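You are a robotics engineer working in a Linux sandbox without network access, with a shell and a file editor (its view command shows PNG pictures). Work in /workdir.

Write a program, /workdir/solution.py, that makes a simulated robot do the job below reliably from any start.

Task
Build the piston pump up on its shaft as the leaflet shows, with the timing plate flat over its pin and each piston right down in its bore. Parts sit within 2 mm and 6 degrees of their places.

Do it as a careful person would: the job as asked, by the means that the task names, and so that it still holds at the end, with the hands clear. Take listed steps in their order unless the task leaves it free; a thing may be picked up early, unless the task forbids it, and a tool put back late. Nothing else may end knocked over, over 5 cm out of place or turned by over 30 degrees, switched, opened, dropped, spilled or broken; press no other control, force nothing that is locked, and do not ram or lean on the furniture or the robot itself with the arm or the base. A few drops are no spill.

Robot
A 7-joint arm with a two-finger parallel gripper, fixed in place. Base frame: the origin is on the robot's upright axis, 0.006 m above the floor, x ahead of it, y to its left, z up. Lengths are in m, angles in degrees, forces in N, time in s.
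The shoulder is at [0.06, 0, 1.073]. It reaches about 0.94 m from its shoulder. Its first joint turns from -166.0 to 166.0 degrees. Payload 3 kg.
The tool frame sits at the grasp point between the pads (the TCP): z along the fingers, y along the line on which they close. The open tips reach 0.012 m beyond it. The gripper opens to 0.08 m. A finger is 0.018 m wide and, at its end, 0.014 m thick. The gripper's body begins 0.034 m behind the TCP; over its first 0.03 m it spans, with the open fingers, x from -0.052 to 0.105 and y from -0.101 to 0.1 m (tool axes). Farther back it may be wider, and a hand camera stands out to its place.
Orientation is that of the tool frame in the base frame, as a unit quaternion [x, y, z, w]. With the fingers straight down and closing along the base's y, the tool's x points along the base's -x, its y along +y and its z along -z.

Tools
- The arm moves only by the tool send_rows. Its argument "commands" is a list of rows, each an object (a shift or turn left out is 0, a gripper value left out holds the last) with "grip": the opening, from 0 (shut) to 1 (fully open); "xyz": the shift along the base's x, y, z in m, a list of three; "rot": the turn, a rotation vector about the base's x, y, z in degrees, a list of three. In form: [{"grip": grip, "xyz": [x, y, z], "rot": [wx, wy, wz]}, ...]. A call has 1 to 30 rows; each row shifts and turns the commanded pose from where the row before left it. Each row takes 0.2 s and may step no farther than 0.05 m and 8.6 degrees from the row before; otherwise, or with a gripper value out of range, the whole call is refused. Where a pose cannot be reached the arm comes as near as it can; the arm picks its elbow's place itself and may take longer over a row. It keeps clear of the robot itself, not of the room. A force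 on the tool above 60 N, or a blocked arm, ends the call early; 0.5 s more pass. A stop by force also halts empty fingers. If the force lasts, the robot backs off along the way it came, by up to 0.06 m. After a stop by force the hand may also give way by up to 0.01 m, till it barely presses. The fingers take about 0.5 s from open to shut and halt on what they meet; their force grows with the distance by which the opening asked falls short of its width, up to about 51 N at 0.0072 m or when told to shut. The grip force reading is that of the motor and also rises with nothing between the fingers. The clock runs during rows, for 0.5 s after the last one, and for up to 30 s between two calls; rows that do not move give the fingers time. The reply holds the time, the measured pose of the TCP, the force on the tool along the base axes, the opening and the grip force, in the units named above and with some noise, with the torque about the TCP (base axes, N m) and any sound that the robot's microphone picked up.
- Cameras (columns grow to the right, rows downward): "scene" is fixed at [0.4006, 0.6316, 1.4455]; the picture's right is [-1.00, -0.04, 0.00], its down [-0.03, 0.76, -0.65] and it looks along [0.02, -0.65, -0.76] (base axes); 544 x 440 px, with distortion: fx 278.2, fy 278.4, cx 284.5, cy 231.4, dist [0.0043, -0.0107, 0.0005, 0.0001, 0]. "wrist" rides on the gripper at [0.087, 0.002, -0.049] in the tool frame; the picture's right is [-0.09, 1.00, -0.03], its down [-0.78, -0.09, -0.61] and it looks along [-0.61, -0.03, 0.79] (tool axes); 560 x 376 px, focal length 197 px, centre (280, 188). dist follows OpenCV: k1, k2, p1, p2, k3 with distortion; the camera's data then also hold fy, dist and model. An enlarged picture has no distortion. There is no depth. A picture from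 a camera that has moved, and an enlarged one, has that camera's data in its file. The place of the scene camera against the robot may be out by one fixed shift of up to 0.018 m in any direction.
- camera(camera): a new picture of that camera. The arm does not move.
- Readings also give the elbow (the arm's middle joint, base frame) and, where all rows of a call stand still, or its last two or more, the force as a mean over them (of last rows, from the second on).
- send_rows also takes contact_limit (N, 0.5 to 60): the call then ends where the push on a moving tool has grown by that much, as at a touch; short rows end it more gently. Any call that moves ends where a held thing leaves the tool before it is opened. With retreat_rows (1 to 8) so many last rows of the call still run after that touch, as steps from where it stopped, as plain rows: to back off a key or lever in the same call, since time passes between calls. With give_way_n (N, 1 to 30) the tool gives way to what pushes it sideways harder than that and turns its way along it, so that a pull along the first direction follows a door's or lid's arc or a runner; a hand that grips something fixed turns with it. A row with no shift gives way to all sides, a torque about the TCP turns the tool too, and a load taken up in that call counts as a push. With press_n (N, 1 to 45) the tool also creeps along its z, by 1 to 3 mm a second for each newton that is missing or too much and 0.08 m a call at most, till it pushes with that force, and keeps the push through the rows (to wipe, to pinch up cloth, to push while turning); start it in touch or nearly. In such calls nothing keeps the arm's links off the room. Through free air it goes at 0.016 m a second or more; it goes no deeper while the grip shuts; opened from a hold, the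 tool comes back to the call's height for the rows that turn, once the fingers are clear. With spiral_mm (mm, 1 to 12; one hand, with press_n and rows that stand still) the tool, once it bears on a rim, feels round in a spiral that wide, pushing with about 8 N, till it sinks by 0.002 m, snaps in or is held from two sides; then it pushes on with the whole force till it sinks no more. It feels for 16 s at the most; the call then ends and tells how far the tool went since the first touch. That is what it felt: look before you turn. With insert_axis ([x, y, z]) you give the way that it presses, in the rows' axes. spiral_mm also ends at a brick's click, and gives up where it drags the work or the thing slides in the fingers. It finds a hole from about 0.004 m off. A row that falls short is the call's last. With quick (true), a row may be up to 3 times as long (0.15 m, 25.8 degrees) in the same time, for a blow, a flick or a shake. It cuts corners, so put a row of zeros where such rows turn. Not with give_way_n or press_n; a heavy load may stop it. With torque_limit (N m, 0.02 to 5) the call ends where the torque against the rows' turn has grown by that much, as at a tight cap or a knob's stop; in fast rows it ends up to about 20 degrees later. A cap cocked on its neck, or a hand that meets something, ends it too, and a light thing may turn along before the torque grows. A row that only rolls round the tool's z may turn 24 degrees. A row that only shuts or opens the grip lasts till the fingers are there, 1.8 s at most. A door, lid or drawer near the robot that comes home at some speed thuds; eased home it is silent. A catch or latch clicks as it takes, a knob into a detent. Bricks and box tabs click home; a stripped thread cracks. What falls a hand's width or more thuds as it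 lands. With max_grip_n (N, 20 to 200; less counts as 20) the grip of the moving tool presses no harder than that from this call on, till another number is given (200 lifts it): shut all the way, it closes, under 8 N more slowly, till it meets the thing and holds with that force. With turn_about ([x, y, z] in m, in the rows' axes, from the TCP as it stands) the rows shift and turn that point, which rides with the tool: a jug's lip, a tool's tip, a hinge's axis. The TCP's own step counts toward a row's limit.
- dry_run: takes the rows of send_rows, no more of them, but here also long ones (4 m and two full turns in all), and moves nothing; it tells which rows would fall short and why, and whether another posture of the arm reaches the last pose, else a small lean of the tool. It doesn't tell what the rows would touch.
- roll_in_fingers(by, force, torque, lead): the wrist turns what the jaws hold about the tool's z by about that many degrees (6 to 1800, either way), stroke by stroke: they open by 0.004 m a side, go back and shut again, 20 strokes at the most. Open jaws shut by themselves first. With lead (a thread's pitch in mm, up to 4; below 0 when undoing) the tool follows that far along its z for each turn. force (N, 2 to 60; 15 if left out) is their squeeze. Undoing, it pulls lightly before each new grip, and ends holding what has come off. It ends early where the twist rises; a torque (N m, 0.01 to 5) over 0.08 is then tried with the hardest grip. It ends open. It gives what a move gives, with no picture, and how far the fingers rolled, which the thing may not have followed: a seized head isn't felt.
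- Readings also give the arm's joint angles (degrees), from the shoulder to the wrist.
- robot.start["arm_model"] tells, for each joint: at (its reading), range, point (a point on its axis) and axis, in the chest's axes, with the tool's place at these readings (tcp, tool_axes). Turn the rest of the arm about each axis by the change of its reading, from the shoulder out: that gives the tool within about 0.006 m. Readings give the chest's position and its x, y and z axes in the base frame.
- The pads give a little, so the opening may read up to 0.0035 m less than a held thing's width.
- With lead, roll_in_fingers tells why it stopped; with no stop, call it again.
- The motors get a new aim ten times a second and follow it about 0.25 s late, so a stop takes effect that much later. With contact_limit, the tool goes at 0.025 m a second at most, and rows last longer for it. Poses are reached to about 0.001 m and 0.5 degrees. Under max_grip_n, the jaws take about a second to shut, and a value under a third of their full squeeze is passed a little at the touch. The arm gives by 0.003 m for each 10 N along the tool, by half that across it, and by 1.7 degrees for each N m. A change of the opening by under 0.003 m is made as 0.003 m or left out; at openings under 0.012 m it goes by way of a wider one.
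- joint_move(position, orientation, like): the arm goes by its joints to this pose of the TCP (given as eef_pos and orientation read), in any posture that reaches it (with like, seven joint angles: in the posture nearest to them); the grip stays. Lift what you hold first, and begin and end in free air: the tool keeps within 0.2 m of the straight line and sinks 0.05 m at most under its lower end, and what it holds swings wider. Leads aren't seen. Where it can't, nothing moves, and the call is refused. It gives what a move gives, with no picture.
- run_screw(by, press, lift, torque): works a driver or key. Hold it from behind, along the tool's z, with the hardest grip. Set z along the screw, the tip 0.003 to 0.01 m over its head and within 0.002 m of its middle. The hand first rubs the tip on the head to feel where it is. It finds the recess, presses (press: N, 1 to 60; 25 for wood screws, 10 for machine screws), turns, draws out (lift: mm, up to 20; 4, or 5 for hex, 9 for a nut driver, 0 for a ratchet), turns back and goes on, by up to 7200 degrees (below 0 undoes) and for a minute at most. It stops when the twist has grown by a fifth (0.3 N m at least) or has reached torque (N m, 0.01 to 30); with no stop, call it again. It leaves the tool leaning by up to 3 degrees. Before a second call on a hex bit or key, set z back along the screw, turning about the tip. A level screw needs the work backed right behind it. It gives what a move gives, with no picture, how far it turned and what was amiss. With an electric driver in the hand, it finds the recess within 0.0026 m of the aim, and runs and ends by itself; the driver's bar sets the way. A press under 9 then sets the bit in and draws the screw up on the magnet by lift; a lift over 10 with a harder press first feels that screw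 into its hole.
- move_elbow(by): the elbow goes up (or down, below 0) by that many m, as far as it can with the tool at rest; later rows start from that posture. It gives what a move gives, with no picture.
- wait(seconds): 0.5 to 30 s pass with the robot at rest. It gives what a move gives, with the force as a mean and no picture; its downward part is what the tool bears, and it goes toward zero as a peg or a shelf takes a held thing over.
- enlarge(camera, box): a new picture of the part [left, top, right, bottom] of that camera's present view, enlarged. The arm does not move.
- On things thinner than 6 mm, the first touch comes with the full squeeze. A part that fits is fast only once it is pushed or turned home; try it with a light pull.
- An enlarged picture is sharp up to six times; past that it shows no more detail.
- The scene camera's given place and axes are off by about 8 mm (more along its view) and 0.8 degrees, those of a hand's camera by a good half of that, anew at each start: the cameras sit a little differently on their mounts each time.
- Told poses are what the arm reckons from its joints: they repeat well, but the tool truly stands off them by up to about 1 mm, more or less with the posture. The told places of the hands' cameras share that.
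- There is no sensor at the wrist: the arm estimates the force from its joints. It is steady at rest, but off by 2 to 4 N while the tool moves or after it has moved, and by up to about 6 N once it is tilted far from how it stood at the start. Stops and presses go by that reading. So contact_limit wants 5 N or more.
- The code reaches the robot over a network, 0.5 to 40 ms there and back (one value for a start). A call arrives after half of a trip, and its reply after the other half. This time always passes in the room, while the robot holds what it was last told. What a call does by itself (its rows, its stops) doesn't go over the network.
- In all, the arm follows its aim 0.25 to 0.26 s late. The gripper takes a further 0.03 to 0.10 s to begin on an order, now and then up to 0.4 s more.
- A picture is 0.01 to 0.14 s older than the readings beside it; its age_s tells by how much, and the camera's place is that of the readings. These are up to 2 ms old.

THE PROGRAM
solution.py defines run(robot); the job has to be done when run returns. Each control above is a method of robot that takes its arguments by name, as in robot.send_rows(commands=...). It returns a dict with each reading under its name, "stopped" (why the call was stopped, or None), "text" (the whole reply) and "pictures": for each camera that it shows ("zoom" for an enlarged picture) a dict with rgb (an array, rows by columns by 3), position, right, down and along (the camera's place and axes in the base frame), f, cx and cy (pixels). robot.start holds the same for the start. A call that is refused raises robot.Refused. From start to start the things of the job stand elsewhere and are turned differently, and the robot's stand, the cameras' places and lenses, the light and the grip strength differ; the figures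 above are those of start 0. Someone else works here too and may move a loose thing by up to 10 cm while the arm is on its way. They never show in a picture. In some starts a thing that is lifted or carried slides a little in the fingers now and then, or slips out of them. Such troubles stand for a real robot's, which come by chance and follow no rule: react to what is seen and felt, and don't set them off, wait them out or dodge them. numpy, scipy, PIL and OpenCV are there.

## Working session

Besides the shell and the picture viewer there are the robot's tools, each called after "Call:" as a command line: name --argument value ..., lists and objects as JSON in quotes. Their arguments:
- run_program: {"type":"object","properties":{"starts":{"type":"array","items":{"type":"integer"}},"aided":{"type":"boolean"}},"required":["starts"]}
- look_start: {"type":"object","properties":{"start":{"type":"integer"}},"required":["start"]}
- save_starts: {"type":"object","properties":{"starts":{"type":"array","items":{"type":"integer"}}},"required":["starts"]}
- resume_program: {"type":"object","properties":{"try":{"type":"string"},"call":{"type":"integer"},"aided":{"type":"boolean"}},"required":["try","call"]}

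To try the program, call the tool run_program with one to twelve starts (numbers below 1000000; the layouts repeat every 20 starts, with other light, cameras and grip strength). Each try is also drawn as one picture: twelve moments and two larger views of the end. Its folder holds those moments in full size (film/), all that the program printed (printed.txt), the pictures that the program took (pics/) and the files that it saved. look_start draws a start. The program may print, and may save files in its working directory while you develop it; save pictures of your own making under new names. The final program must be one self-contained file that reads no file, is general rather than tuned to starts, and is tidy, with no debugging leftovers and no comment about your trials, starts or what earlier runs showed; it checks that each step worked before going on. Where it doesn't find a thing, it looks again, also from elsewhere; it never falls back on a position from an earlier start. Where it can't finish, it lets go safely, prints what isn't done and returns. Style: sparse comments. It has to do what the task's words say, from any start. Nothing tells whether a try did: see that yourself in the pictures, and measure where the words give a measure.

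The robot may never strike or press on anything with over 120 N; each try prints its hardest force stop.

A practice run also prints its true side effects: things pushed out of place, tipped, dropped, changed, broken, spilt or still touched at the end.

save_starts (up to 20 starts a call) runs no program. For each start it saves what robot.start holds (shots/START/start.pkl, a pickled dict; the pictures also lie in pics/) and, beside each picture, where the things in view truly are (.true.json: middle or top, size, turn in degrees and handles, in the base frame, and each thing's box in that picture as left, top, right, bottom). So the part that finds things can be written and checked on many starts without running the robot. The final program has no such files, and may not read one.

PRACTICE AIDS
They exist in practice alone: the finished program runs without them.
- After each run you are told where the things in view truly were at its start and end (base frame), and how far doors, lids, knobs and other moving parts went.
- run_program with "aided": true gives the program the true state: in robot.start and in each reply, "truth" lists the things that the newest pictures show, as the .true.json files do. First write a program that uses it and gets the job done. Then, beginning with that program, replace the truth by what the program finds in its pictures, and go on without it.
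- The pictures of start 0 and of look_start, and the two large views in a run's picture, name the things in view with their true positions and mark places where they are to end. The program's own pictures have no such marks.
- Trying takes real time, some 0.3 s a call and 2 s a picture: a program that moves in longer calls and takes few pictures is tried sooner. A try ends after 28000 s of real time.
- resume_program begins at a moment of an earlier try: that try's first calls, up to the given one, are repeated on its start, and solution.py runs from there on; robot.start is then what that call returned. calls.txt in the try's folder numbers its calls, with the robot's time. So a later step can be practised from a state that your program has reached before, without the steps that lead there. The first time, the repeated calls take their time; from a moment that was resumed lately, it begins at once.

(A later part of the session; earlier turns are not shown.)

```bash
cd /workdir && cat src/c_robot.py src/d_bench.py
```

```text
# ---------------------------------------------------------------- arm and camera

SHOULDER = np.array([60, 0, 1073.0])
FINGERS_DOWN = turn("y", 180)
STILL = [{"xyz": [0, 0, 0]}] * 2


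class Trouble(Exception):
    """A step did not work out."""


def hand_pose(place, yaw, tilt=0.0, roll=0.0):
    """The camera looks toward `yaw`; a positive tilt raises the camera's side of the hand."""
    return shift(*place) @ turn("ZXY", [yaw, roll, tilt]) @ FINGERS_DOWN


def hand_values(pose):
    """Place, yaw, tilt and roll, with the yaw unwound to suit the last joint's range."""
    yaw, roll, tilt = Rotation.from_matrix((pose @ FINGERS_DOWN)[:3, :3]).as_euler("ZXY", degrees=True)
    middle = bearing(pose[:3, 3] - SHOULDER) + 45
    return np.r_[pose[:3, 3], middle + wrap(yaw - middle), tilt, roll]


def strain(pose):
    """Roughly how near a pose takes the arm to its limits; over 100 is out of reach."""
    wrist = apply(pose, [0, 0, -207]) - SHOULDER
    outward = wrist - pose[:3, 2] * (wrist @ pose[:3, 2])
    stretch = norm(wrist - 88 * outward / norm(outward))
    wound = abs(hand_values(pose)[3] - bearing(pose[:3, 3] - SHOULDER) - 45)
    return (max(0, stretch - 670) / 3.6) ** 2 + (max(0, wound - 120) / 3.6) ** 2 + wound / 100


class Arm:
    def __init__(self, robot):
        self.robot, self.reading = robot, robot.start
        self.aim, self.readings = self.pose, 1

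    @property
    def pose(self):
        return frame(Rotation.from_quat(self.reading["orientation"]).as_matrix(),
                     1000 * np.array(self.reading["eef_pos"]))

    @property
    def opening(self):
        return 1000 * self.reading["grip_width"]

    def route(self, goals, step, swing):
        poses = [self.aim]
        for goal in goals:
            a, b = hand_values(poses[-1]), hand_values(goal)
            count = int(max(norm((b - a)[:3]) / step, norm((b - a)[3:]) / swing)) + 1
            poses += [hand_pose(v[:3], *v[3:]) for v in np.linspace(a, b, count + 1)[1:]]
        return poses

    @staticmethod
    def rows(poses):
        """The arm counts shifts in tenths of a millimetre: rounding the places keeps the sum true."""
        return [{"xyz": ((b[:3, 3].round(1) - a[:3, 3].round(1)) / 1000).tolist(), "rot": between(a, b)[3:].tolist()}
                for a, b in zip(poses, poses[1:])]

    def reaches(self, *goals):
        try:
            return "would fall short" not in self.robot.dry_run(commands=self.rows(self.route(goals, 250, 45)))
        except self.robot.Refused:
            return False

    def send(self, rows, **limits):
        """Returns whether a contact limit ended the rows."""
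        try:
            self.reading = self.robot.send_rows(commands=rows, **limits)
        except self.robot.Refused as refusal:
            raise Trouble(f"a move was refused: {refusal}") from refusal
        stopped = self.reading["stopped"]
        if stopped and "changed by as much" not in stopped:
            self.aim, self.readings = self.pose, 1
            raise Trouble(stopped)
        return bool(stopped)

    def go(self, *goals, step=40.0, opening=None):
        """Moves through the goals in free air."""
        poses = self.route(goals, step, 7.5)
        rows = self.rows(poses + [poses[-1]] * 2)
        if opening is not None:
            rows[0]["grip"] = float(min(opening / 80, 1))
        for first in range(0, len(rows), 30):
            self.send(rows[first:first + 30])
        miss = between(poses[-1], self.pose)
        if norm(miss[:3]) > 5 or norm(miss[3:]) > 2:
            self.aim, self.readings = self.pose, 1
            raise Trouble("the arm fell short of its goal")
        # The commanded pose isn't told: it is the mean of what the arm settles at.
        self.readings += 1
        self.aim = nudged(poses[-1], miss / min(self.readings, 12))

    def feel(self, goal, force, step=1.6):
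        """Moves slowly to the goal. Returns False where a contact of that force (N) ended the move."""
        poses = self.route([goal], step, 7.5)
        for first in range(0, len(poses) - 1, 30):
            leg = poses[first:first + 31]
            if self.send(self.rows(leg), contact_limit=force):
                way = between(leg[0], leg[-1])
                share = (self.pose - leg[0])[:3, 3] @ way[:3] / max(way[:3] @ way[:3], 1e-6)
                self.aim = nudged(leg[0], np.clip(share, 0, 1) * way)
                return False
            self.aim = leg[-1]
        return True

    def step(self, goal):
        self.send(self.rows([self.aim, goal]))
        self.aim = goal

    def lower(self, goal):
        """Comes down gently. The force is an estimate: a touch counts once it stops the hand twice."""
        for _ in range(4):
            height = self.pose[2, 3]
            arrived = self.feel(goal, 6, step=2)
            self.relax()
            if arrived or height - self.pose[2, 3] < 1:
                return

    def relax(self):
        """Takes the push off whatever the hand rests on."""
        sunk = self.pose[2, 3] - self.aim[2, 3]
        if sunk > 1.3:
            self.step(raised(self.aim, min(sunk - 0.5, 40)))

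    def push(self, level, beyond, most):
        """Bears down with the `most` force (N), till it is `beyond` a level or meets a solid stop near it.

        The arm bends aside under the load, so each step steers it back into line.
        """
        rest, line, sliding = np.array(self.reading["wrist_force"]), self.pose, 0.0
        for _ in range(40):
            force, height = self.reading["wrist_force"] - rest, self.pose[2, 3] - level
            if (sunk := line[2, 3] - self.pose[2, 3]) > 0.6:
                line, sliding = raised(line, -sunk), force[2]
            if force[2] > most or height < -beyond or (height < 1.5 and force[2] > sliding + 8):
                break
            line = shift(*0.1 * (force - np.clip(force, -4, 4))[:2], 0) @ line
            steer = 0.8 * between(self.pose, line)
            self.step(nudged(self.aim, np.r_[steer[:2] + 0.1 * force[:2], -2, steer[3:]]))
        lowest = self.pose
        self.go(lowest, step=8)
        return lowest[2, 3] - level

    def grip(self, opening):
        self.send([{"grip": float(min(opening / 80, 1))}] + STILL)


class Eye:
    def __init__(self, robot, arm):
        self.robot, self.arm = robot, arm
        self.lens = robot.camera(camera="wrist")["pictures"]["wrist"]
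        self.fix = np.eye(4)
        self.mount, self.readings = inv(arm.pose) @ camera_pose(self.lens), 1

    def tool_pose(self, shot):
        return shot.told @ inv(self.mount)

    def shot(self, picture):
        shot = Shot(picture, self.fix)
        self.readings += 1
        self.mount = nudged(self.mount, between(self.mount, inv(self.arm.pose) @ shot.told) / self.readings)
        return shot

    def wide(self):
        return self.shot(self.robot.camera(camera="wrist")["pictures"]["wrist"])

    def zoom(self, points, margin):
        """The most enlarged picture that shows the points with a margin round them."""
        around = np.reshape(points, (-1, 1, 3)) + margin * np.vstack([np.eye(3), -np.eye(3)])
        seen = apply(inv(self.arm.pose @ self.mount @ self.fix), around.reshape(-1, 3))
        size = np.array(self.lens["rgb"].shape[1::-1])
        pixels = [self.lens["cx"], self.lens["cy"]] + self.lens["f"] * seen[:, :2] / np.maximum(seen[:, 2:], 1)
        low, high = np.clip(pixels.min(0), 0, size), np.clip(pixels.max(0), 0, size)
        half = size / 2 * max(((high - low) / size).max(), 1 / 6)
        middle = np.clip((low + high) / 2, half, size - half)
        box = np.r_[middle - half, middle + half].tolist()
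        return self.shot(self.robot.enlarge(camera="wrist", box=box)["pictures"]["zoom"])

    def close_up(self, body, margin):
        return self.zoom(body.corners(), margin)


# ---------------------------------------------------------------- the bench

def clearance(points, bodies):
    return np.min([body.distance(points) for body in bodies] + [np.full(len(points), 99.0)], 0)


def coincide(shot, a, b):
    """Whether two bodies are readings of the same thing in a picture."""
    a_at, b_at = (body.place if body.shape is PISTON.shape else middle_of(body) for body in (a, b))
    return norm(shot.at_height(a_at, b_at[2]) - b_at) < 0.5 * max(PARTS[a.shape].width, PARTS[b.shape].width)


def distinct(shot, bodies):
    """The best reading of each thing."""
    best = []
    for body in sorted(bodies, key=lambda body: (FAINT - body.support) * detail(shot, body)):
        if not any(coincide(shot, body, other) for other in best):
            best.append(body)
    return best


class Bench:
    """What is known of the port block, the fitted parts and the loose ones."""

    def __init__(self, arm, eye):
        self.arm, self.eye = arm, eye
        self.block, self.fitted, self.loose = None, [], []

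    @property
    def scale(self):
        return self.block.scale

    def level(self, z):
        return self.block.point(0, 0, z)[2]

    def overhead(self, pose):
        return raised(pose, max(0, self.level(SHAFT_TOP) + 85 - pose[2, 3]))

    def travel(self, goal, opening=None):
        self.arm.go(self.overhead(self.arm.aim), self.overhead(goal), goal, opening=opening)

    def find_block(self):
        for yaw, radius in itertools.product((25, -25, 75, -75), (430, 520)):
            try:
                self.arm.go(hand_pose([*(SHOULDER[:2] + polar(radius, yaw)), 1100], yaw, 5), opening=80)
            except Trouble:
                continue
            wide = self.eye.wide()
            for place in green_rings(wide, np.r_[polar(620, yaw), BENCH_HEIGHT + 40])[:3]:
                guesses = [Body(BLOCK_FROM_AFAR, shift(*wide.at_height(place, place[2] + dz)), USUAL_SCALE)
                           for dz in range(-30, 31, 10)]
                seen = locate(self.eye.zoom(place, 105), [g for guess in guesses for g in spun(guess, 180, 4)],
                              25, (30, 30, 15, 0.5, 0.5, 5))
                if seen.support > CLEAR:
                    self.block = Body(BLOCK, seen.pose, seen.scale)
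                    return
        raise Trouble("the port block was not found")

    def face_pin(self, shot):
        """The block looks much alike from its back: the dark pin tells its front."""
        def brightness(body):
            return np.median(shot.sample(shot.rgb, shot.project([[body.point(*PIN, z) for z in (1, 2, 3)]])))
        self.block = min(spun(self.block, 360, 180), key=brightness)

    def calibrate(self):
        """Views the block from all round to find its pose, its size and how the camera really sits."""
        shots, sightings = [], []
        ahead = bearing(self.block.place - SHOULDER)
        for yaw, tilt, offset in ((0, 0, (-20, 0, 190)), (-70, 0, (0, 0, 135)), (0, 0, (0, -65, 130)),
                                  (0, 0, (0, 65, 130)), (75, 0, (-20, 0, 135)), (100, 40, (0, 0, 130)),
                                  (165, 25, (0, 0, 135)), (165, 0, (-10, 0, 150))):
            goal = hand_pose(self.block.place + apply(turn("z", ahead + yaw), offset), ahead + yaw, tilt)
            if strain(goal) > 100 or not self.arm.reaches(goal):
                continue
            self.arm.go(goal)
            shot = self.eye.close_up(self.block, 10)
            guesses = [self.block.at(raised(self.block.pose, dz)) for dz in range(-16, 17, 4)]
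            seen = locate(shot, guesses, 30, (10, 10, 10, 1, 1, 2))
            if seen.support > LIKELY:
                if not shots:
                    self.block = seen
                    self.face_pin(shot)
                    seen = self.block
                shots.append(shot)
                sightings.append(inv(shot.pose) @ seen.pose)
        if len(shots) < 4:
            raise Trouble("the port block could not be measured")
        self.adjust(shots, sightings)

    def adjust(self, shots, sightings):
        start = shift(*self.block.place) @ turn("z", bearing(self.block.pose[:, 0]))
        size, points = self.scale, BLOCK.edges[::5, :3]

        def block_of(x):
            return Body(BLOCK, nudged(start, np.r_[x[6:9], 0, 0, x[9]]), size * (1 + x[10] / 100))

        def in_camera(shot, x):
            block = block_of(x)
            return inv(shot.told @ twist(x)) @ block.pose @ frame(block.scale * np.eye(3))

        def misses(x):
            return np.ravel([shot.pixels(apply(in_camera(shot, x), points)) - shot.pixels(apply(seen, size * points))
                             for shot, seen in zip(shots, sightings)])

        rough = least_squares(misses, np.zeros(11), loss="soft_l1").x
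        views = [(shot, block_of(rough).outline((shot.told @ twist(rough))[:3, 3]),
                  lambda x, shot=shot: in_camera(shot, rough + x)) for shot in shots]
        fine, support = snap(views, [3] * 11, (2, 1.5, 1, 1))
        if support < FAINT:
            raise Trouble("the views of the port block do not agree")
        self.block, self.eye.fix = block_of(rough + fine), twist(rough + fine)

    def resting(self, part, shot, spot, floor):
        place = shot.at_height(spot, self.level(MAT_TOP + floor + part.height))
        return Body(part.shape, shift(*place), self.scale)

    def hand(self, shot):
        return Body(hand_shape(round(self.arm.opening)), self.eye.tool_pose(shot))

    def mat(self):
        return Body(MAT, self.block.pose, self.scale)

    def pump(self):
        return [self.block] + self.fitted

    def holed(self):
        """Which of the fitted parts is the top one with holes for the pistons."""
        return max((i for i, body in enumerate(self.fitted) if PARTS[body.shape].period == SEVENTH), default=None)

    def move_pump(self, by):
        self.block, *self.fitted = [body.at(by @ body.pose, body.support) for body in self.pump()]

    def follow(self, held=None):
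        """Measures the pump anew from the arm's present posture; its holed parts have some play."""
        shot = self.eye.zoom(np.vstack([body.corners() for body in self.pump()]), 3)
        hand = self.hand(shot)
        screens = [hand] + ([held.at(hand.pose @ held.pose)] if held else [])
        seen = locate(shot, [self.block], 6, SLIDING, screens + self.fitted)
        if seen.support < LIKELY:
            guesses = [self.block.at(self.block.pose @ turn("z", a)) for a in range(-30, 31, 3)]
            far = locate(self.eye.close_up(self.block, 100), guesses, 110, SLIDING, [hand])
            seen = far if far.support > SURE else seen
        if seen.support > LIKELY:
            self.move_pump(seen.pose @ inv(self.block.pose))
        if top := self.holed():
            holed = self.fitted[top]
            guesses = [holed.at(holed.pose @ turn("z", a)) for a in (-3, 0, 3)]
            seen = locate(shot, guesses, 1, SWIVELLING, screens + [body for body in self.pump() if body is not holed])
            if seen.support > LIKELY and norm((seen.place - self.block.place)[:2]) < 1.8:
                moved = seen.pose @ inv(holed.pose)
                self.fitted[top:] = [body.at(moved @ body.pose, seen.support) for body in self.fitted[top:]]

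    def known(self, part):
        return [body for body in self.loose if body.shape is part.shape]

    def near_mat(self, place):
        x, y, _ = self.block.local(place)
        return abs(x) < 470 and -330 < y < 160

    def plausible(self, body):
        """A part neither floats nor lies inside something."""
        return -8 < clearance(body.corners(), self.pump() + [self.mat()]).min() < 25

    def detect(self, shot, middle, reach):
        """The parts that stand upright on the mat or on a stand."""
        guesses = []
        for height in (5, 14, 40):
            for spot in round_spots(shot, np.r_[middle[:2], self.level(MAT_TOP + height)], reach, 28 * self.scale):
                for part in (BARREL,) if height > 20 else (TIMING, RETAINER, THRUST):
                    guesses.append((self.resting(part, shot, spot, 8 if height == 14 else 0), part.period, 3))
        for spot in warm_spots(shot, np.r_[middle[:2], self.level(MAT_TOP + 25)], reach):
            guesses += [(self.resting(part, shot, spot, 0), 0, 8) for part in (PISTON, GUIDE)]
        for guess, period, slide in guesses:
            if norm((guess.place - self.block.place)[:2]) > 40 and self.near_mat(guess.place):
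                body = judged(shot, locate(shot, spun(guess, period), slide, keep=2))
                if abs(body.place[2] - guess.place[2]) < 9 and body.support > SURE:
                    yield body

    def detect_fallen(self, shot, middle, reach, part, upright):
        """Looks closer at whatever the upright parts and the pump do not account for."""
        small = part in (PISTON, GUIDE)
        solids = upright + self.pump() + [self.mat()]
        accounted = self.fitted + [body for body in upright if body.support > (SURE if part is PISTON else CLEAR)]
        accounted = [body for body in accounted if PARTS[body.shape].warm or not small]
        for spot in (warm_spots if small else busy_spots)(shot, middle + [0, 0, 15], reach):
            ray = np.linspace(shot.eye, shot.at_height(spot, middle[2] - 10), 400)
            gaps = clearance(ray, solids)
            place = ray[np.argmax(gaps < 0.5)]
            if clearance(place[None], accounted)[0] < 2:
                continue
            place = shot.at_height(place, place[2] + min(part.width - 1, part.height + 10) / 2)
            if not self.near_mat(place):
                continue
            close = self.eye.zoom(place, 55)
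            if part is not PISTON:
                fits = readings(close, part, place, self.scale, self.pump())
                if body := likeliest(close, filter(self.plausible, fits)):
                    yield body
            elif (stem := stem_of(close, place)) is not None:
                yield fallen_piston([(close.eye, place, stem)], self.scale)

    def scan(self, middle, half, fallen=None):
        """Brings the list of loose parts up to date round a place on the mat."""
        middle = np.r_[middle[:2], self.level(MAT_TOP)]
        shot = self.eye.zoom([middle + self.block.pose[:3, :3] @ [x, y, z] for x in (-half[0], half[0])
                              for y in (-half[1], half[1]) for z in (0, 55)], 0)
        reach = 1.2 * norm(half)
        found, unseen = distinct(shot, self.detect(shot, middle, reach)), []
        screens = found + [self.hand(shot)] + self.pump()
        for old in self.loose:
            if any(old.shape is new.shape and norm(old.place - new.place) < 10 for new in found):
                continue
            others = [body for body in screens if norm(body.place - old.place) > 15]
            if not shot.shows(shot.project(old.place), 25) or any(
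                    body.hides(old.place[None], shot.eye)[0] for body in others):
                unseen.append(old)
            elif not lying_piston(old) and confirmed(shot, locate(shot, [old], 4, FREE, self.pump())):
                found.append(old)
        if fallen:
            found += list(self.detect_fallen(shot, middle, reach, fallen, found + unseen))
        self.loose = [body for body in distinct(shot, found)
                      if not any(coincide(shot, body, other) for other in self.fitted[4:])]
        self.loose += [old for old in unseen if all(norm(old.place - new.place) > 10 for new in self.loose)]

    def update(self, old, new):
        self.loose.remove(old)
        if not new:
            raise Trouble(f"the {PARTS[old.shape].name} is no longer where it was")
        self.loose.append(new)
        return new

    def look_closer(self, body):
        """Measures a loose part from close by; it may lie otherwise than it seemed from afar."""
        part, shot = PARTS[body.shape], self.eye.close_up(body, 10)
        others = self.pump() + [self.hand(shot)]
        seen = locate(shot, [body], 10, FREE, others)
        fits = [] if part is PISTON else readings(shot, part, middle_of(body), self.scale, others)
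        best = likeliest(shot, filter(self.plausible, fits))
        if confirmed(shot, seen) and not (best and evidence(shot, best) > 1.05 * evidence(shot, seen)):
            best = seen
        return self.update(body, best)

    def view_end(self, barrel):
        """Looks at the near end of a barrel that lies on its side, to tell its top from its bottom."""
        back = bearing(self.block.pose[:, 1])
        along = back + wrap(bearing(barrel.pose[:, 2]) - back, 180)
        self.view(barrel.place[:2] - polar(120, along), along)
        shot = self.eye.close_up(barrel, 15)
        seen = either_end(shot, barrel, 10, self.pump() + [self.hand(shot)])
        return self.update(barrel, likeliest(shot, [seen]))

    def view_sides(self, piston):
        """Measures a fallen piston from both its sides."""
        head, sights = piston.point(0, 0, -5), []
        for side in polar(90, bearing(piston.pose[:, 2]) + np.array([-90, 90])):
            self.view(head[:2] + side, bearing(head - SHOULDER) + 40)
            shot = self.eye.zoom(head, 60)
            for spot in sorted(warm_spots(shot, head, 40), key=lambda spot: norm(spot - head))[:1]:
                if (stem := stem_of(shot, spot)) is not None:
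                    sights.append((shot.eye, spot, stem))
        if not sights:
            return self.update(piston, None)
        seen = fallen_piston(sights, self.scale)
        # Its lit side makes the head seem higher than it is.
        seen.pose = raised(seen.pose, -3.5)
        head, on_mat = seen.point(0, 0, -5), self.level(MAT_TOP + PISTON.width / 2)
        if abs(head[2] - on_mat) < 5 and abs(lean(seen.pose) - 88) < 9:
            seen.pose = (shift(*head[:2], on_mat) @ turn("ZY", [bearing(seen.pose[:, 2]), 88])
                         @ shift(0, 0, 5 * self.scale))
        return self.update(piston, seen)

    def view(self, middle, yaw, opening=80):
        """Puts the camera over a place on the mat, as near as the arm easily gets and clear of the leaflet."""
        easiest = bearing(middle[:2] - SHOULDER[:2]) + 45
        yaw = easiest + np.clip(wrap(yaw - easiest), -125, 125)
        x, y, _ = self.block.local([*middle[:2] - polar(45, yaw), 0])
        out = (self.block.point(x, min(y, 80), 0) - SHOULDER)[:2]
        place = SHOULDER[:2] + polar(np.clip(norm(out), 330, 740), bearing(out))
        self.travel(hand_pose([*place, self.level(175)], yaw, 10), opening)

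    def survey(self, swing=0, fallen=None, rows=(-175, 0), columns=(300, 100, -100, -300)):
        for x in columns:
            self.view(self.block.point(0.85 * x, -85, 0), bearing(self.block.pose[:, 1]) + swing)
            for y in rows:
                self.scan(self.block.point(x, y, 0), (135, 110), fallen)

    def bare_spot(self):
        """A place on the mat in front of the block with nothing near it."""
        middle = self.block.point(0, -150, MAT_TOP)
        self.view(middle, bearing(middle - SHOULDER), opening=None)
        edges, places, valid = level_edges(self.eye.zoom(middle, 170), middle, 220, 2)
        local = self.block.local(places)
        bare = valid & (abs(edges) < 0.6) & (abs(local[..., 0]) < 380) & (abs(local[..., 1] + 150) < 90)
        room = 2 * cv2.distanceTransform(bare.astype(np.uint8), cv2.DIST_L2, 5)
        score = np.minimum(room, 80) - 0.1 * abs(norm((places - SHOULDER)[..., :2], axis=2) - 540)
        return places[np.unravel_index(score.argmax(), score.shape)]
```

```bash
cd /workdir && cat src/e_job.py
```

```text
# ---------------------------------------------------------------- planning

SPINS = np.arange(28) * 360 / 28
# `direct`: the part can be seated without setting it down for another grasp.
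Grasp = namedtuple("Grasp", "pose opening direct")


def span(held):
    """The width of a part between the fingers."""
    part = PARTS[held.shape]
    return held.scale * (part.height if abs(held.pose[1, 2]) > 0.7 else part.width)


def fingers_at(place, yaw, tilt, bite):
    """The hand with its pads' middle over a place and its fingertips `bite` below it."""
    corner = 8.7 * abs(polar(1, tilt)).sum()
    return hand_pose(np.add(place, [0, 0, corner - bite]), yaw, tilt) @ shift(0, 0, -3)


def likeness(a, b):
    """Counts whether two grasps put the fingertips, and then the rest of the hand, in much the same places."""
    tips = [apply(grasp.pose, [[0, side * (grasp.opening / 2 + 7), 5] for side in (-1, 1)])[:, :2] for grasp in (a, b)]
    apart = min(norm(tips[0] - other, axis=1).max() for other in (tips[1], tips[1][::-1]))
    return (apart < 3 + a.opening / 15) * (1 + 0.3 * (norm(between(a.pose, b.pose)[3:]) < 16))


def grasps(body):
    """Groups of hand poses for taking a part, the better groups first, and how much higher each may be."""
    part = PARTS[body.shape]
    if not on_its_side(body):
        top, tilts = (body, part.tilts) if lean(body.pose) < 90 else (turned_over(body), (48, 40, -25, -15, 0))
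        return [[top.pose @ fingers_at((0, 0, 0), spin, tilt, part.bite * body.scale) for spin in SPINS]
                for tilt in tilts], part.bite - 2.5
    toward, bite = bearing(body.pose[:, 2]), 7 if part is PISTON else 10
    holds = [body.point(0, 0, -depth) for depth in {PISTON: (5, 25, 45), GUIDE: (10,)}.get(part, (part.height / 2,))]
    slants = [(180, -25)] * (part is not PISTON) + [(0, 45), (0, 52), (0, 38)]
    groups = [[fingers_at(holds[0], toward + side, tilt, bite)] for side, tilt in slants]
    groups += [[fingers_at(hold, toward + side, tilt, bite) for hold in holds for side in (0, 180)]
               for tilt in (0, 20, -20)]
    if part is PISTON:
        groups.append([fingers_at(body.point(0, 0, -27.5), toward + side, 0, 6) @ shift(aside, 0, 0)
                       for side in (90, -90) for aside in (-4, 4)])
    return groups, bite - 4


class Planner:
    def __init__(self, arm, bench):
        self.arm, self.bench = arm, bench
        self.failed = []

    def seats(self, part):
        """The poses in which the next part may end."""
        bench = self.bench
        seat = raised(bench.block.pose, part.top * bench.scale)
        if part in (RETAINER, PISTON):
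            holes = bench.fitted[bench.holed()].pose
            seat = raised(holes, seat[2, 3] - holes[2, 3])
        if part is RETAINER:
            seat[:2, 3] = bench.block.place[:2]
        if part is not PISTON:
            return [seat]
        bores = [seat @ shift(*bench.scale * at, 0) for at in BORES]
        return [bore for bore in bores if all(norm(bore[:3, 3] - body.place) > 8 for body in bench.fitted)]

    def room(self, pose, opening, most, target=None):
        """How far the hand has to stay over a pose, and what that pose costs."""
        bench, cost = self.bench, strain(pose)
        if cost > 150 or pose[2, 2] > -0.3:
            return 0, np.inf
        points = apply(pose, hand_points(round(opening)))
        fixed = bench.pump() + [bench.mat()]
        near, lift = points[clearance(points, fixed) < most + 2], 0.0
        while len(near) and lift <= most and (gap := clearance(near + [0, 0, lift], fixed).min()) < 0.9:
            lift += 1.0 - gap
        others = [body for body in bench.loose if body is not target and norm(body.place - pose[:3, 3]) < 220]
        free = clearance(points + [0, 0, lift], others).min()
        if lift > most or free < 2:
            return lift, np.inf
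        leaflet = Body(LEAFLET_ROOM, bench.block.pose).distance(points[::3]).min()
        beside = bench.block.distance(points + [0, 0, lift + 12]).min()
        return lift, (cost + lift + 0.5 * max(0, 15 - free) ** 2 + 5 * max(0, 5 - leaflet)
                      + max(0, 8 - beside) ** 2)

    def endings(self, held, slack=0):
        """The poses in which a held part can be seated, with their costs, best first."""
        part, options = PARTS[held.shape], []
        for seat in self.seats(part):
            spins = np.arange(0, 359, part.period) if part.period else SPINS
            if part is PISTON:
                radial = bearing(seat[:3, 3] - self.bench.block.place) - hand_values(seat @ inv(held.pose))[3]
                spins = radial + np.array([-15, 0, 15, 165, 180, 195])
            for spin in spins:
                end = seat @ turn("z", spin)
                options.append((self.room(end @ inv(held.pose), span(held) + 3, part.gap + slack)[1], end))
        return sorted((option for option in options if option[0] < np.inf), key=lambda option: option[0])

    def reachable(self, *poses):
        over = self.bench.overhead
        return self.arm.reaches(*[p for pose in poses for p in (over(pose), pose, over(pose))])

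    def best_grasp(self, body, spare):
        """The best grasp from which a part can be seated, else one from which it can be moved."""
        groups, most = grasps(body)
        best, least, others = None, np.inf, []
        for rank, group in enumerate(groups):
            picks = []
            for pose in group:
                opening = span(body.at(inv(pose) @ body.pose)) + spare
                lift, cost = self.room(pose, opening, most, body)
                grasp = Grasp(raised(pose, lift), opening, False)
                if cost < np.inf:
                    picks.append((cost + 4 * rank + 300 * sum(likeness(grasp, old) for old in self.failed), grasp))
            picks.sort(key=lambda pick: pick[0])
            others += picks[:2]
            if lean(body.pose) > 40 and body.shape is not PISTON.shape:
                continue
            for cost, grasp in picks[:None if body.shape is TIMING.shape else 3]:
                held = body.at(inv(grasp.pose) @ body.pose)
                for more, end in self.endings(held)[:2] if cost < least else ():
                    if cost + more < least - 1 and self.reachable(grasp.pose, end @ inv(held.pose)):
                        best, least = (cost, grasp._replace(direct=True)), cost + more
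            if best and best[0] < 4 * rank + 8:
                break
        for cost, grasp in sorted(others, key=lambda pick: pick[0]):
            if (not best or cost + 200 < best[0]) and self.reachable(grasp.pose):
                return cost, grasp
        return best or (np.inf, None)

    def grasp(self, body):
        """Opens the fingers less where there is no other way."""
        cost, grasp = self.best_grasp(body, 14)
        if cost > 300:
            grasp = min((cost, grasp), self.best_grasp(body, 6), key=lambda pick: pick[0])[1]
        return grasp

    def resting_pose(self, held, spot):
        """The hand's pose for setting a part on the mat: upright, or else lying handy for a slanted grasp."""
        ahead, options = bearing(spot - SHOULDER), []
        steady = 3 if held.shape is PISTON.shape else 46
        righted = bearing([-held.pose[2, 2], held.pose[0, 2]])
        for yaw, tilt in itertools.product(ahead + np.arange(-65, 160, 45), np.arange(-35, 55, 5) + righted % 5):
            body = held.at(hand_pose((0, 0, 0), yaw, tilt) @ held.pose)
            corners, leaning = body.corners(), lean(body.pose)
            pose = hand_pose(spot - [*corners.mean(0)[:2], corners[:, 2].min()], yaw, tilt)
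            lift, cost = self.room(pose, span(held) + 8, 8)
            if leaning > steady:
                leaning = 200 + abs(leaning - 90) + abs(wrap(bearing(body.pose[:, 2]) - ahead - 115)) / 4
            options.append((cost + leaning + abs(tilt) / 10, raised(pose, lift)))
        for cost, pose in sorted(options, key=lambda option: option[0])[:30]:
            if cost < np.inf and self.reachable(pose):
                return pose
        return hand_pose(spot + [0, 0, 14], ahead)


# ---------------------------------------------------------------- the job

ORDER = (TIMING, BARREL, GUIDE, RETAINER) + (PISTON,) * 7 + (THRUST,)
IN_BORE = 29.7


def in_seat(body, seat):
    period = PARTS[body.shape].period
    turned = wrap(bearing(body.pose[:, 0]) - bearing(seat[:, 0]), period) if period else 0
    off = body.place - seat[:3, 3]
    return (body.support > LIKELY and norm(off[:2]) < 2.5 and abs(off[2]) < 1.6
            and lean(body.pose) < 4 and abs(turned) < 4)


class Job:
    def __init__(self, robot):
        self.arm = Arm(robot)
        self.eye = Eye(robot, self.arm)
        self.bench = Bench(self.arm, self.eye)
        self.planner = Planner(self.arm, self.bench)
        self.held = None

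    @property
    def left(self):
        return ORDER[len(self.bench.fitted):]

    def find(self, part):
        bench = self.bench
        searches = ({}, {"fallen": part, "swing": 35},
                    {"fallen": part, "swing": -25, "rows": (-260, -90, 80), "columns": range(-420, 421, 210)})
        for search in searches:
            if not bench.known(part):
                bench.survey(**search)
        if not bench.known(part):
            raise Trouble(f"the {part.name} was not found")

        def effort(body):
            failures = sum(norm(grasp.pose[:3, 3] - body.place) < 25 for grasp in self.planner.failed)
            on_pump = norm((body.place - bench.block.place)[:2]) < 45
            doubt = norm(body.place - SHOULDER) if part is PISTON else -body.support
            return not on_pump, failures + on_its_side(body), doubt
        return min(bench.known(part), key=effort)

    def hover(self, body):
        """Plans a grasp and brings the hand over it, or just over the part if there is none."""
        grasp = self.planner.grasp(body)
        if not grasp:
            self.bench.view(body.place, bearing(body.place - SHOULDER))
            return None
        over = raised(grasp.pose, body.corners()[:, 2].max() + 30 - grasp.pose[2, 3])
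        if norm(between(self.arm.aim, over)) < 20:
            self.arm.go(over, opening=max(40, grasp.opening))
        else:
            self.bench.travel(over, max(40, grasp.opening))
        return grasp

    def approach(self, part):
        """Hovers over a part, looking again at each stage. Returns it and its grasp."""
        bench = self.bench
        body = self.find(part)
        bench.view(body.place, bearing(body.place - SHOULDER) + 40)
        bench.scan(body.place, (110, 110), part if lean(body.pose) > 6 else None)
        if not bench.known(part):
            raise Trouble(f"the {part.name} is no longer where it was")
        body = min(bench.known(part), key=lambda other: norm(other.place - body.place))
        if lying_piston(body):
            body = bench.view_sides(body)
        if part is BARREL and on_its_side(body):
            body = bench.view_end(body)
        for _ in range(4):
            grasp = self.hover(body)
            seen = body if lying_piston(body) else bench.look_closer(body)
            if grasp and norm(seen.place - body.place) < 5 and lean(inv(body.pose) @ seen.pose) < 4:
                pose = shift(*seen.place - body.place) @ grasp.pose
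                lift, _ = self.planner.room(pose, grasp.opening, 3, seen)
                return seen, grasp._replace(pose=raised(pose, lift))
            body = seen
        raise Trouble(f"there is no way to take the {part.name}")

    def pick(self, part):
        """Returns whether the part can be seated as it is held."""
        bench, arm = self.bench, self.arm
        body, grasp = self.approach(part)
        pose = grasp.pose
        width = span(body.at(inv(pose) @ body.pose))
        clear = raised(pose, arm.aim[2, 3] - pose[2, 3])
        arm.go(raised(clear, -4), opening=grasp.opening)
        self.planner.failed.append(grasp)
        arm.lower(pose)
        if arm.pose[2, 3] > pose[2, 3] + 2.2:
            raise Trouble(f"the hand met something on its way down to the {part.name}")
        bench.loose.remove(body)
        arm.grip(width + 3)
        self.held = body.at(inv(arm.pose) @ body.pose)
        arm.grip(0)
        if abs(arm.opening + 1.2 - width) > 4:
            self.held = None
            raise Trouble(f"the fingers missed the {part.name}")
        if norm((body.place - bench.block.place)[:2]) < 45:
            clear = raised(bench.overhead(pose), -20)
        if not arm.feel(clear, 22, step=5):
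            arm.feel(pose, 10)
            self.held = None
            raise Trouble(f"the {part.name} is caught on something")
        self.planner.failed.clear()
        return grasp.direct

    def look_in_hand(self):
        """Measures how the part sits between the fingers. Returns whether it was made out."""
        expected, best, least = self.held.at(self.arm.pose @ self.held.pose), None, FAINT
        for margin, slide, swings in ((7, 5, (-4, 0, 4)), (25, 15, range(-80, 81, 4))):
            shot = self.eye.close_up(expected, margin)
            hand = self.bench.hand(shot)
            guesses = [self.held.at(hand.pose @ turn("y", a) @ self.held.pose) for a in swings]
            seen = locate(shot, guesses, slide, FREE, [hand] + self.bench.pump())
            if seen.support > least:
                best = seen.at(inv(hand.pose) @ seen.pose, seen.support)
            if seen.support > SURE:
                break
            least = max(SURE, seen.support + 0.05)
        self.held = best or self.held
        return bool(best)

    def release(self):
        self.arm.relax()
        self.arm.grip(span(self.held) + 6)
        self.held = None
        self.arm.go(raised(self.arm.aim, self.bench.level(SHAFT_TOP) + 40 - self.arm.aim[2, 3]), step=10)

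    def put_down(self):
        spot = self.bench.bare_spot()
        self.look_in_hand()
        pose = self.planner.resting_pose(self.held, spot)
        self.bench.travel(raised(pose, 55))
        self.arm.lower(pose)
        self.release()
        self.bench.view(spot, bearing(spot - SHOULDER))
        self.bench.scan(spot, (100, 100), self.left[0])

    def insert(self, part):
        """Lowers the held part into its seat and lets go. Returns the seat."""
        bench, arm = self.bench, self.arm
        above = (part.entry + part.height - part.top) * bench.scale + 4
        end = None
        for attempt, aside in enumerate(((0, 0), (0, 0), *polar(0.8, np.arange(0, 360, 120)))):
            if end is None:
                ends = (end for _, end in self.planner.endings(self.held, 1.5)[:12]
                        if self.planner.reachable(end @ inv(self.held.pose)))
                if (end := next(ends, None)) is None:
                    break
                over = raised(end @ inv(self.held.pose), above + 12)
                clear = raised(over, SHAFT_TOP - part.entry)
                arm.go(raised(arm.aim, max(0, clear[2, 3] - arm.aim[2, 3])), clear, over)
            before = self.planner.seats(part)[0]
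            bench.follow(self.held)
            if not self.look_in_hand():
                raise Trouble(f"the {part.name} can't be made out in the fingers")
            end = self.planner.seats(part)[0] @ inv(before) @ end
            if not part.period:
                end = end @ turn("z", bearing((inv(end) @ arm.pose @ self.held.pose)[:, 0]))
            goal = shift(*aside, 0) @ end @ inv(self.held.pose)
            lift, cost = self.planner.room(goal, span(self.held) + 3, part.gap + 2)
            if cost == np.inf:
                end = None
                continue
            arm.go(raised(goal, above), step=5)
            deep = goal[2, 3] + (max(lift + 4, 26 * bench.scale) if part is PISTON else lift + 1)
            if not arm.feel(raised(goal, lift + 0.3), 13) and (attempt or part is PISTON) and arm.pose[2, 3] > deep:
                arm.push(deep, 0, 26 + 4 * attempt)
            felt = arm.pose @ self.held.pose
            self.look_in_hand()
            seen = arm.pose @ self.held.pose
            now = seen if norm((seen - felt)[:3, 3]) > 2 or lean(seen) > 8 else felt
            if lean(now) < 8 and now[2, 3] - end[2, 3] < (IN_BORE * bench.scale if part is PISTON else lift + 2):
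                self.release()
                return end
            arm.go(raised(goal, above + 8), step=5)
        raise Trouble(f"the {part.name} would not go in")

    def press(self, seat):
        """Pushes a piston home with the shut fingertips. Returns whether it felt home."""
        arm = self.arm
        radial = bearing(seat[:3, 3] - self.bench.block.place)
        home = min((hand_pose(seat[:3, 3] + [0, 0, 11.7], radial + side) for side in (180, 0)),
                   key=lambda pose: strain(pose) + norm(between(arm.aim, pose)[3:]) / 10)
        arm.go(raised(home, 42))
        arm.grip(0)
        arm.feel(home, 6, step=4)
        proud = arm.push(home[2, 3], 4, 52)
        arm.go(raised(home, 42), step=10)
        if abs(proud) < 2:
            self.bench.move_pump(shift(0, 0, proud / 2))
        return proud < 2

    def inspect(self, guesses):
        shot = self.eye.zoom(np.vstack([guess.corners() for guess in guesses]), 8)
        seen = locate(shot, guesses, 3, FREE, self.bench.pump() + [self.bench.hand(shot)])
        return seen.at(seen.pose, seen.support * colour_fits(shot, seen))

    def settle(self, part, seat):
        """Presses a piston down, and sees that the part lies in its seat."""
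        bench = self.bench
        guesses = [Body(part.shape, raised(seat, dz), bench.scale) for dz in (0, 4)]
        if part is PISTON and not (self.press(seat) or self.press(seat)):
            raise Trouble("the piston does not go right down")
        for swing in (None, 0, 90):
            if swing is not None:
                self.arm.go(hand_pose(bench.block.point(0, 0, SHAFT_TOP + 40), bearing(seat[:3, 3] - SHOULDER) + swing))
            seen = self.inspect(guesses)
            if in_seat(seen, seat):
                pose = seat @ turn("z", bearing(seen.pose[:, 0]) - bearing(seat[:, 0]))
                bench.fitted.append(seen.at(pose))
                return
        raise Trouble(f"the {part.name} is not in its seat")

    def check_pump(self):
        """Sees whether the last part still lies right, and whether the next one has ended up on the pump."""
        bench = self.bench
        ahead = bearing(bench.block.place - SHOULDER)
        bench.travel(hand_pose(bench.block.place + [*polar(20, ahead), SHAFT_TOP + 60], ahead), 80)
        bench.follow()
        if bench.fitted and bench.fitted[-1].shape is not PISTON.shape:
            last = bench.fitted.pop()
            seen = self.inspect(spun(last, PARTS[last.shape].period))
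            if seen.support < 0.55 or in_seat(seen, last.pose):
                bench.fitted.append(last)
        part = self.left[0]
        seats = self.planner.seats(part)
        rises = np.arange(0, min(part.entry + part.height - part.top, 45), 4)
        seen = self.inspect([guess for seat in seats for rise in rises
                             for guess in spun(Body(part.shape, raised(seat, rise), bench.scale), part.period, 8)])
        if seen.support < SURE:
            return
        bench.loose = [body for body in bench.loose if norm(body.place - seen.place) > 10]
        seat = min(seats, key=lambda seat: norm(seat[:3, 3] - seen.place))
        off = seen.place - seat[:3, 3]
        if in_seat(seen, seat) or (part is PISTON and norm(off[:2]) < 4 and off[2] < IN_BORE * bench.scale):
            self.settle(part, seat @ turn("z", 0 if part is PISTON else -wrap(
                bearing(seat[:, 0]) - bearing(seen.pose[:, 0]))))
        else:
            bench.loose.append(seen)

    def let_go(self):
        """Leaves the hand empty and clear of everything."""
        arm = self.arm
        if self.held:
            arm.grip(0)
            if abs(arm.opening - span(self.held)) > 7.5:
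                self.held = None
        if self.held:
            arm.go(self.bench.overhead(arm.aim), step=8)
            self.put_down()
        else:
            arm.grip(arm.opening + 8)
            arm.go(self.bench.overhead(arm.aim), step=10)

    def take_stock(self):
        """After a mishap: empties the hand and finds out where things are now."""
        bench, part, place = self.bench, self.left[0], self.arm.pose[:3, 3]
        self.let_go()
        if norm((place - bench.block.place)[:2]) < 110:
            self.check_pump()
        for swing, fallen in ((0, None), (0, part), (80, part)):
            if len(bench.known(part)) < self.left.count(part):
                bench.view(place, bearing(place - SHOULDER) + swing)
                bench.scan(place, (130, 130), fallen)

    def fit_next(self):
        part = self.left[0]
        if self.pick(part):
            self.settle(part, self.insert(part))
        else:
            self.put_down()

    def set_up(self):
        self.bench.find_block()
        self.bench.calibrate()
        self.bench.survey()

    def run(self):
        step, tries, fitted = self.set_up, 0, 0
        while self.left and tries < 24:
            try:
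                step()
                step = self.fit_next
            except Trouble as trouble:
                print(trouble)
                step = step if step == self.set_up else self.take_stock
            tries = tries + 1 if len(self.bench.fitted) <= fitted else 0
            fitted = max(fitted, len(self.bench.fitted))
        for _ in range(3 if self.bench.block else 0):
            try:
                self.let_go()
                break
            except Trouble as trouble:
                print(trouble)
        if self.left:
            print("Not fitted: " + ", ".join(part.name for part in self.left))


def run(robot):
    Job(robot).run()
```

```bash
cd /workdir && ls dev runs | head -250 | tr '\n' ' '; echo; cat dev/replay.py dev/t9.py dev/edit.py dev/build.sh dev/sum.sh dev/st.sh dev/mkstage.sh
```

```text
dev: 013_start3.pkl 013_start4.pkl base.py build.sh cal0.py cal1.py cal2.py cal3.py cal4.py diff.py e1.py e2.py e3.py e4.py edit.py fix0.npy fix1.npy g1.py g2.py g3.py g4.py g5.py g6.py geo.py iou.pkl lm.py m.png m1.png mkresume.py mkstage.sh mont.py prof.py push_test.py r1.py rec.py replay.py scene_0.png scene_1.png show.py src_024 st.sh stage.py sum.sh sup.py t1.py t2.py t3.py t4.py t5.py t6.py t7.py t8.py t9.py trace.py wrist_0.png wrist_1.png  runs: 002_start1 003_start0 004_start0 005_start0 006_start0 007_start0 007_start9 008_start0 009_start0 010_start0 011_start0 011_start1 011_start2 012_start1 012_start2 012_start3 012_start4 012_start5 012_start6 012_start7 012_start8 013_start1 013_start3 013_start4 014_start4 015_start4 016_start10 016_start11 016_start12 016_start4 016_start8 016_start9 017_start4 018_start4 019_start4 020_start13 020_start14 020_start15 020_start16 020_start17 020_start4 021_start4 022_start14 022_start18 022_start19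 022_start22 022_start26 022_start27 023_start40 023_start41 023_start42 023_start43 023_start44 023_start45 023_start46 023_start47 023_start48 023_start49 023_start50 023_start51 024_start52 024_start53 024_start54 024_start55 024_start56 024_start57 024_start58 024_start59 024_start60 024_start61 024_start62 024_start63 025_start54 026_start40 026_start43 026_start44 026_start53 027_start14 027_start41 027_start42 027_start49 
import pickle, glob, json, sys, os, time
for _f in sorted(glob.glob('/workdir/src/*.py')): exec(compile(open(_f).read(), _f, 'exec'))
np.set_printoptions(precision=2, suppress=True, linewidth=200)
NAMES={'timing plate':'timing plate','piston barrel':'barrel','retainer guide':'retainer guide','retainer plate':'retainer plate','slipper piston':'piston','thrust plate':'thrust plate'}
def load(run):
    log = pickle.load(open(f'{run}/rec.pkl', 'rb'))
    files = iter(sorted(glob.glob(f'{run}/pics/*.png'), key=lambda f: (int(os.path.basename(f).split('_')[0]), f)))
    for _, _, rep in log:
        if isinstance(rep, dict):
            for k in sorted(rep['pictures']):
                rep['pictures'][k]['file'] = f = next(files); assert f.endswith(k + '.png'), (f, k)
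    return log
def picture(run, log, i):
    for k, p in log[i][2]['pictures'].items():
        if k != 'scene': return dict(p, rgb=cv2.imread(p['file'])[:, :, ::-1].copy())
class Replay:
    class Refused(Exception): pass
    def __init__(s, run):
        s.run = run; s.log = load(run); s.i = 0; s.start = s._rep(0)
    def _rep(s, i):
        rep = s.log[i][2]
        if isinstance(rep, str): raise s.Refused(rep)
        rep = dict(rep); rep['pictures'] = {k: dict(p, rgb=cv2.imread(p['file'])[:, :, ::-1].copy()) for k, p in rep['pictures'].items()}
        return rep
    def __getattr__(s, name):
        def call(**kw):
            s.i += 1
            assert s.log[s.i][0] == name, (s.i, name, s.log[s.i][0])
            return s._rep(s.i)
        return call
def overlay(shot, bodies, others=(), k=1.0, text=''):
    im = cv2.resize(shot.rgb.astype(np.uint8)[:, :, ::-1], None, fx=k, fy=k, interpolation=cv2.INTER_CUBIC if k > 1 else cv2.INTER_AREA)
    for b in bodies:
        for u in shot.project(apply(b.pose, b.scale * b.outline(shot.eye, others)[0])):
            if shot.shows(u): cv2.circle(im, tuple(np.round(((u + .5) * k - .5) * 8).astype(int)), 5, (0, 0, 255), -1, cv2.LINE_AA, 3)
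    im = im[::-1, ::-1].copy(); cv2.putText(im, text, (3, 12), 0, 0.42, (0, 255, 255), 1)
    return im
def sheet(ims, cols, out='/workdir/dev/m.png'):
    ims = list(ims)
    while len(ims) % cols: ims.append(0 * ims[0])
    cv2.imwrite(out, np.vstack([np.hstack(ims[i:i + cols]) for i in range(0, len(ims), cols)]))
def nearest_true(body, truth):
    part = PARTS[body.shape]; c = body.point(0, 0, -part.height / 2)
    ts = [t for t in truth if NAMES.get(t['name']) == part.name]
    if not ts: return None
    t = min(ts, key=lambda t: norm(1000 * np.array(t['centre']) - c))
    return c - 1000 * np.array(t['centre'])
def context(run):
    """block, fix and mount of a recorded run"""
    import re
    run = run if run.startswith('/') else '/workdir/runs/' + run
    log = load(run)
    v = [float(x) for x in re.findall(r'-?\d+\.?\d*(?:e-?\d+)?', [l for l in open(run + '/trace.txt') if l.startswith('block')][0])]
    block = Body(BLOCK, shift(*v[:3]) @ turn('z', v[3]), v[4]); fix = twist(np.array(v[5:11]))
    def reading(i):
        while not (isinstance(log[i][2], dict) and 'eef_pos' in log[i][2] and 'grip_width' in log[i][2]): i -= 1
        return log[i][2]
    def tool(i):
        r = reading(i); return frame(Rotation.from_quat(r['orientation']).as_matrix(), 1000 * np.array(r['eef_pos']))
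    def shot(i): return Shot(picture(run, log, i), fix)
    def hand(i): return Body(hand_shape(round(1000 * reading(i)['grip_width'])), tool(i))
    return log, block, shot, hand
def true_at(log, i, name):
    for j in list(range(i, -1, -1)):
        r = log[j][2]
        t = r.get('truth') if isinstance(r, dict) else None
        t = [x for x in (t if isinstance(t, list) else sum(t.values(), [])) if x['name'] == name] if t else []
        if t: return t
def fake_bench(block, fitted=0):
    b = Bench(None, None); b.block = block
    b.fitted = [Body(p.shape, raised(block.pose, p.top * block.scale), block.scale) for p in ORDER[:fitted]]
    return b
def bd(x): return '%s(%d,%d,%d l%d %.2f)' % (PARTS[x.shape].name[-9:], *x.place, lean(x.pose), x.support)
exec(open('/workdir/dev/replay.py').read())
import re
part={'barr':BARREL,'guid':GUIDE}[sys.argv[1]]; name={BARREL:'piston barrel',GUIDE:'retainer guide'}[part]
for run in sys.argv[2:]:
    log,block,shot,hand=context(run); bench=fake_bench(block,ORDER.index(part)); T=open('/workdir/runs/'+run+'/trace.txt').read()
    a=int(re.search(r'#(\d+) TROUBLE STAGED \w+ '+part.name,T)[1]); m=re.search(r'#(\d+) FITTED %d'%(ORDER.index(part)+1),T); b=int(m[1]) if m else len(log)
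    good,ghost=[],[]
    for i in range(a,b):
        if log[i][0]!='enlarge': continue
        s=shot(i); t=true_at(log,i,name)[0]; c=1000*np.array(t['centre'])
        ray=np.linspace(s.eye,s.at_height(s.eye+s.ray(s.size/2),bench.level(MAT_TOP-10)),400); place=ray[np.argmax(clearance(ray,bench.pump()+[bench.mat()])<.5)]
        place=s.at_height(place,place[2]+min(part.width-1,part.height+10)/2); px=s.f/norm(place-s.eye)
        if px<2.4 or c[2]>bench.level(10): continue
        fits=[f for f in readings(s,part,place,block.scale,bench.pump()+[hand(i)]) if bench.plausible(f) and judged(s,f).support>FAINT]
        f=max(fits,key=lambda f:evidence(s,f),default=None)
        if norm(place-c)<part.width*.6: good.append('%d:t%d/'%(i,t['tilt'])+('%d,%.2f,e%d'%(lean(f.pose),judged(s,f).support,norm(middle_of(f)-c)) if f else '-'))
        elif f and judged(s,f).support>LIKELY: ghost.append('%d:%.2f'%(i,judged(s,f).support))
    print(run,*good,'\n   ghosts',*ghost)
def sub(path, old, new):
    s = open('/workdir/' + path).read()
    assert s.count(old) == 1, (path, s.count(old), old)
    open('/workdir/' + path, 'w').write(s.replace(old, new))
def cut(path, first, last, new):
    s = open('/workdir/' + path).read()
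    assert s.count(first) == 1, (path, s.count(first), first)
    a = s.index(first); b = s.index(last, a + 1)
    open('/workdir/' + path, 'w').write(s[:a] + new + s[b:])
A,B,C,D,E='src/a_geometry.py','src/b_vision.py','src/c_robot.py','src/d_bench.py','src/e_job.py'
def swap(p,a,b,new):
    s=open(p).read(); i=s.index(a); j=s.index(b,i); open(p,'w').write(s[:i]+new+s[j:])
cd /workdir && cat src/*.py dev/trace.py dev/rec.py > solution.py && python3 -c "import ast;ast.parse(open('solution.py').read())"
for r in "$@"; do echo "== $r: $(grep -c FITTED $r/trace.txt) fitted; $(grep -c feel13 $r/trace.txt) insertions; pushes: $(grep ' push ' $r/trace.txt | awk '{printf "%s%.1f@%s ", ($4=="(0,"?"h":""), $3, $NF}')"; grep "TROUBLE\|PUT DOWN\|heard\|FAULT" $r/trace.txt | cut -c1-100 | head -${N:-12}; done
for r in "$@"; do echo "== $r"; grep "TROUBLE\|PUT DOWN\|STAGED\|FITTED\|TRUE" $r/trace.txt | sed -e 's/ \[[-0-9. ]*\]$//' -e 's/TROUBLE //' -e 's/the hand met something.*/MET/' -e 's/the .* is no longer where it was/GONE/' -e 's/there is no way.*/NOWAY/' -e 's/^#[0-9]* FITTED /F/' -e 's/PUT DOWN/put/' -e 's/  */ /g' -e 's/\.//g' -e 's/([0-9,-]* t/(t/g' | awk '/TRUE/{if($0==last)next; last=$0} /STAGED [nsto]/{printf "\n"} {printf "%s; ", $0}' | cut -c1-${W:-260}; done
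cd /workdir; sh dev/build.sh; echo "SEED = $1; MODES = $2" >> solution.py; cat dev/stage.py >> solution.py; [ -n "$3" ] && echo "ORDER = ORDER[:$3]" >> solution.py; python3 -c "import solution"
```

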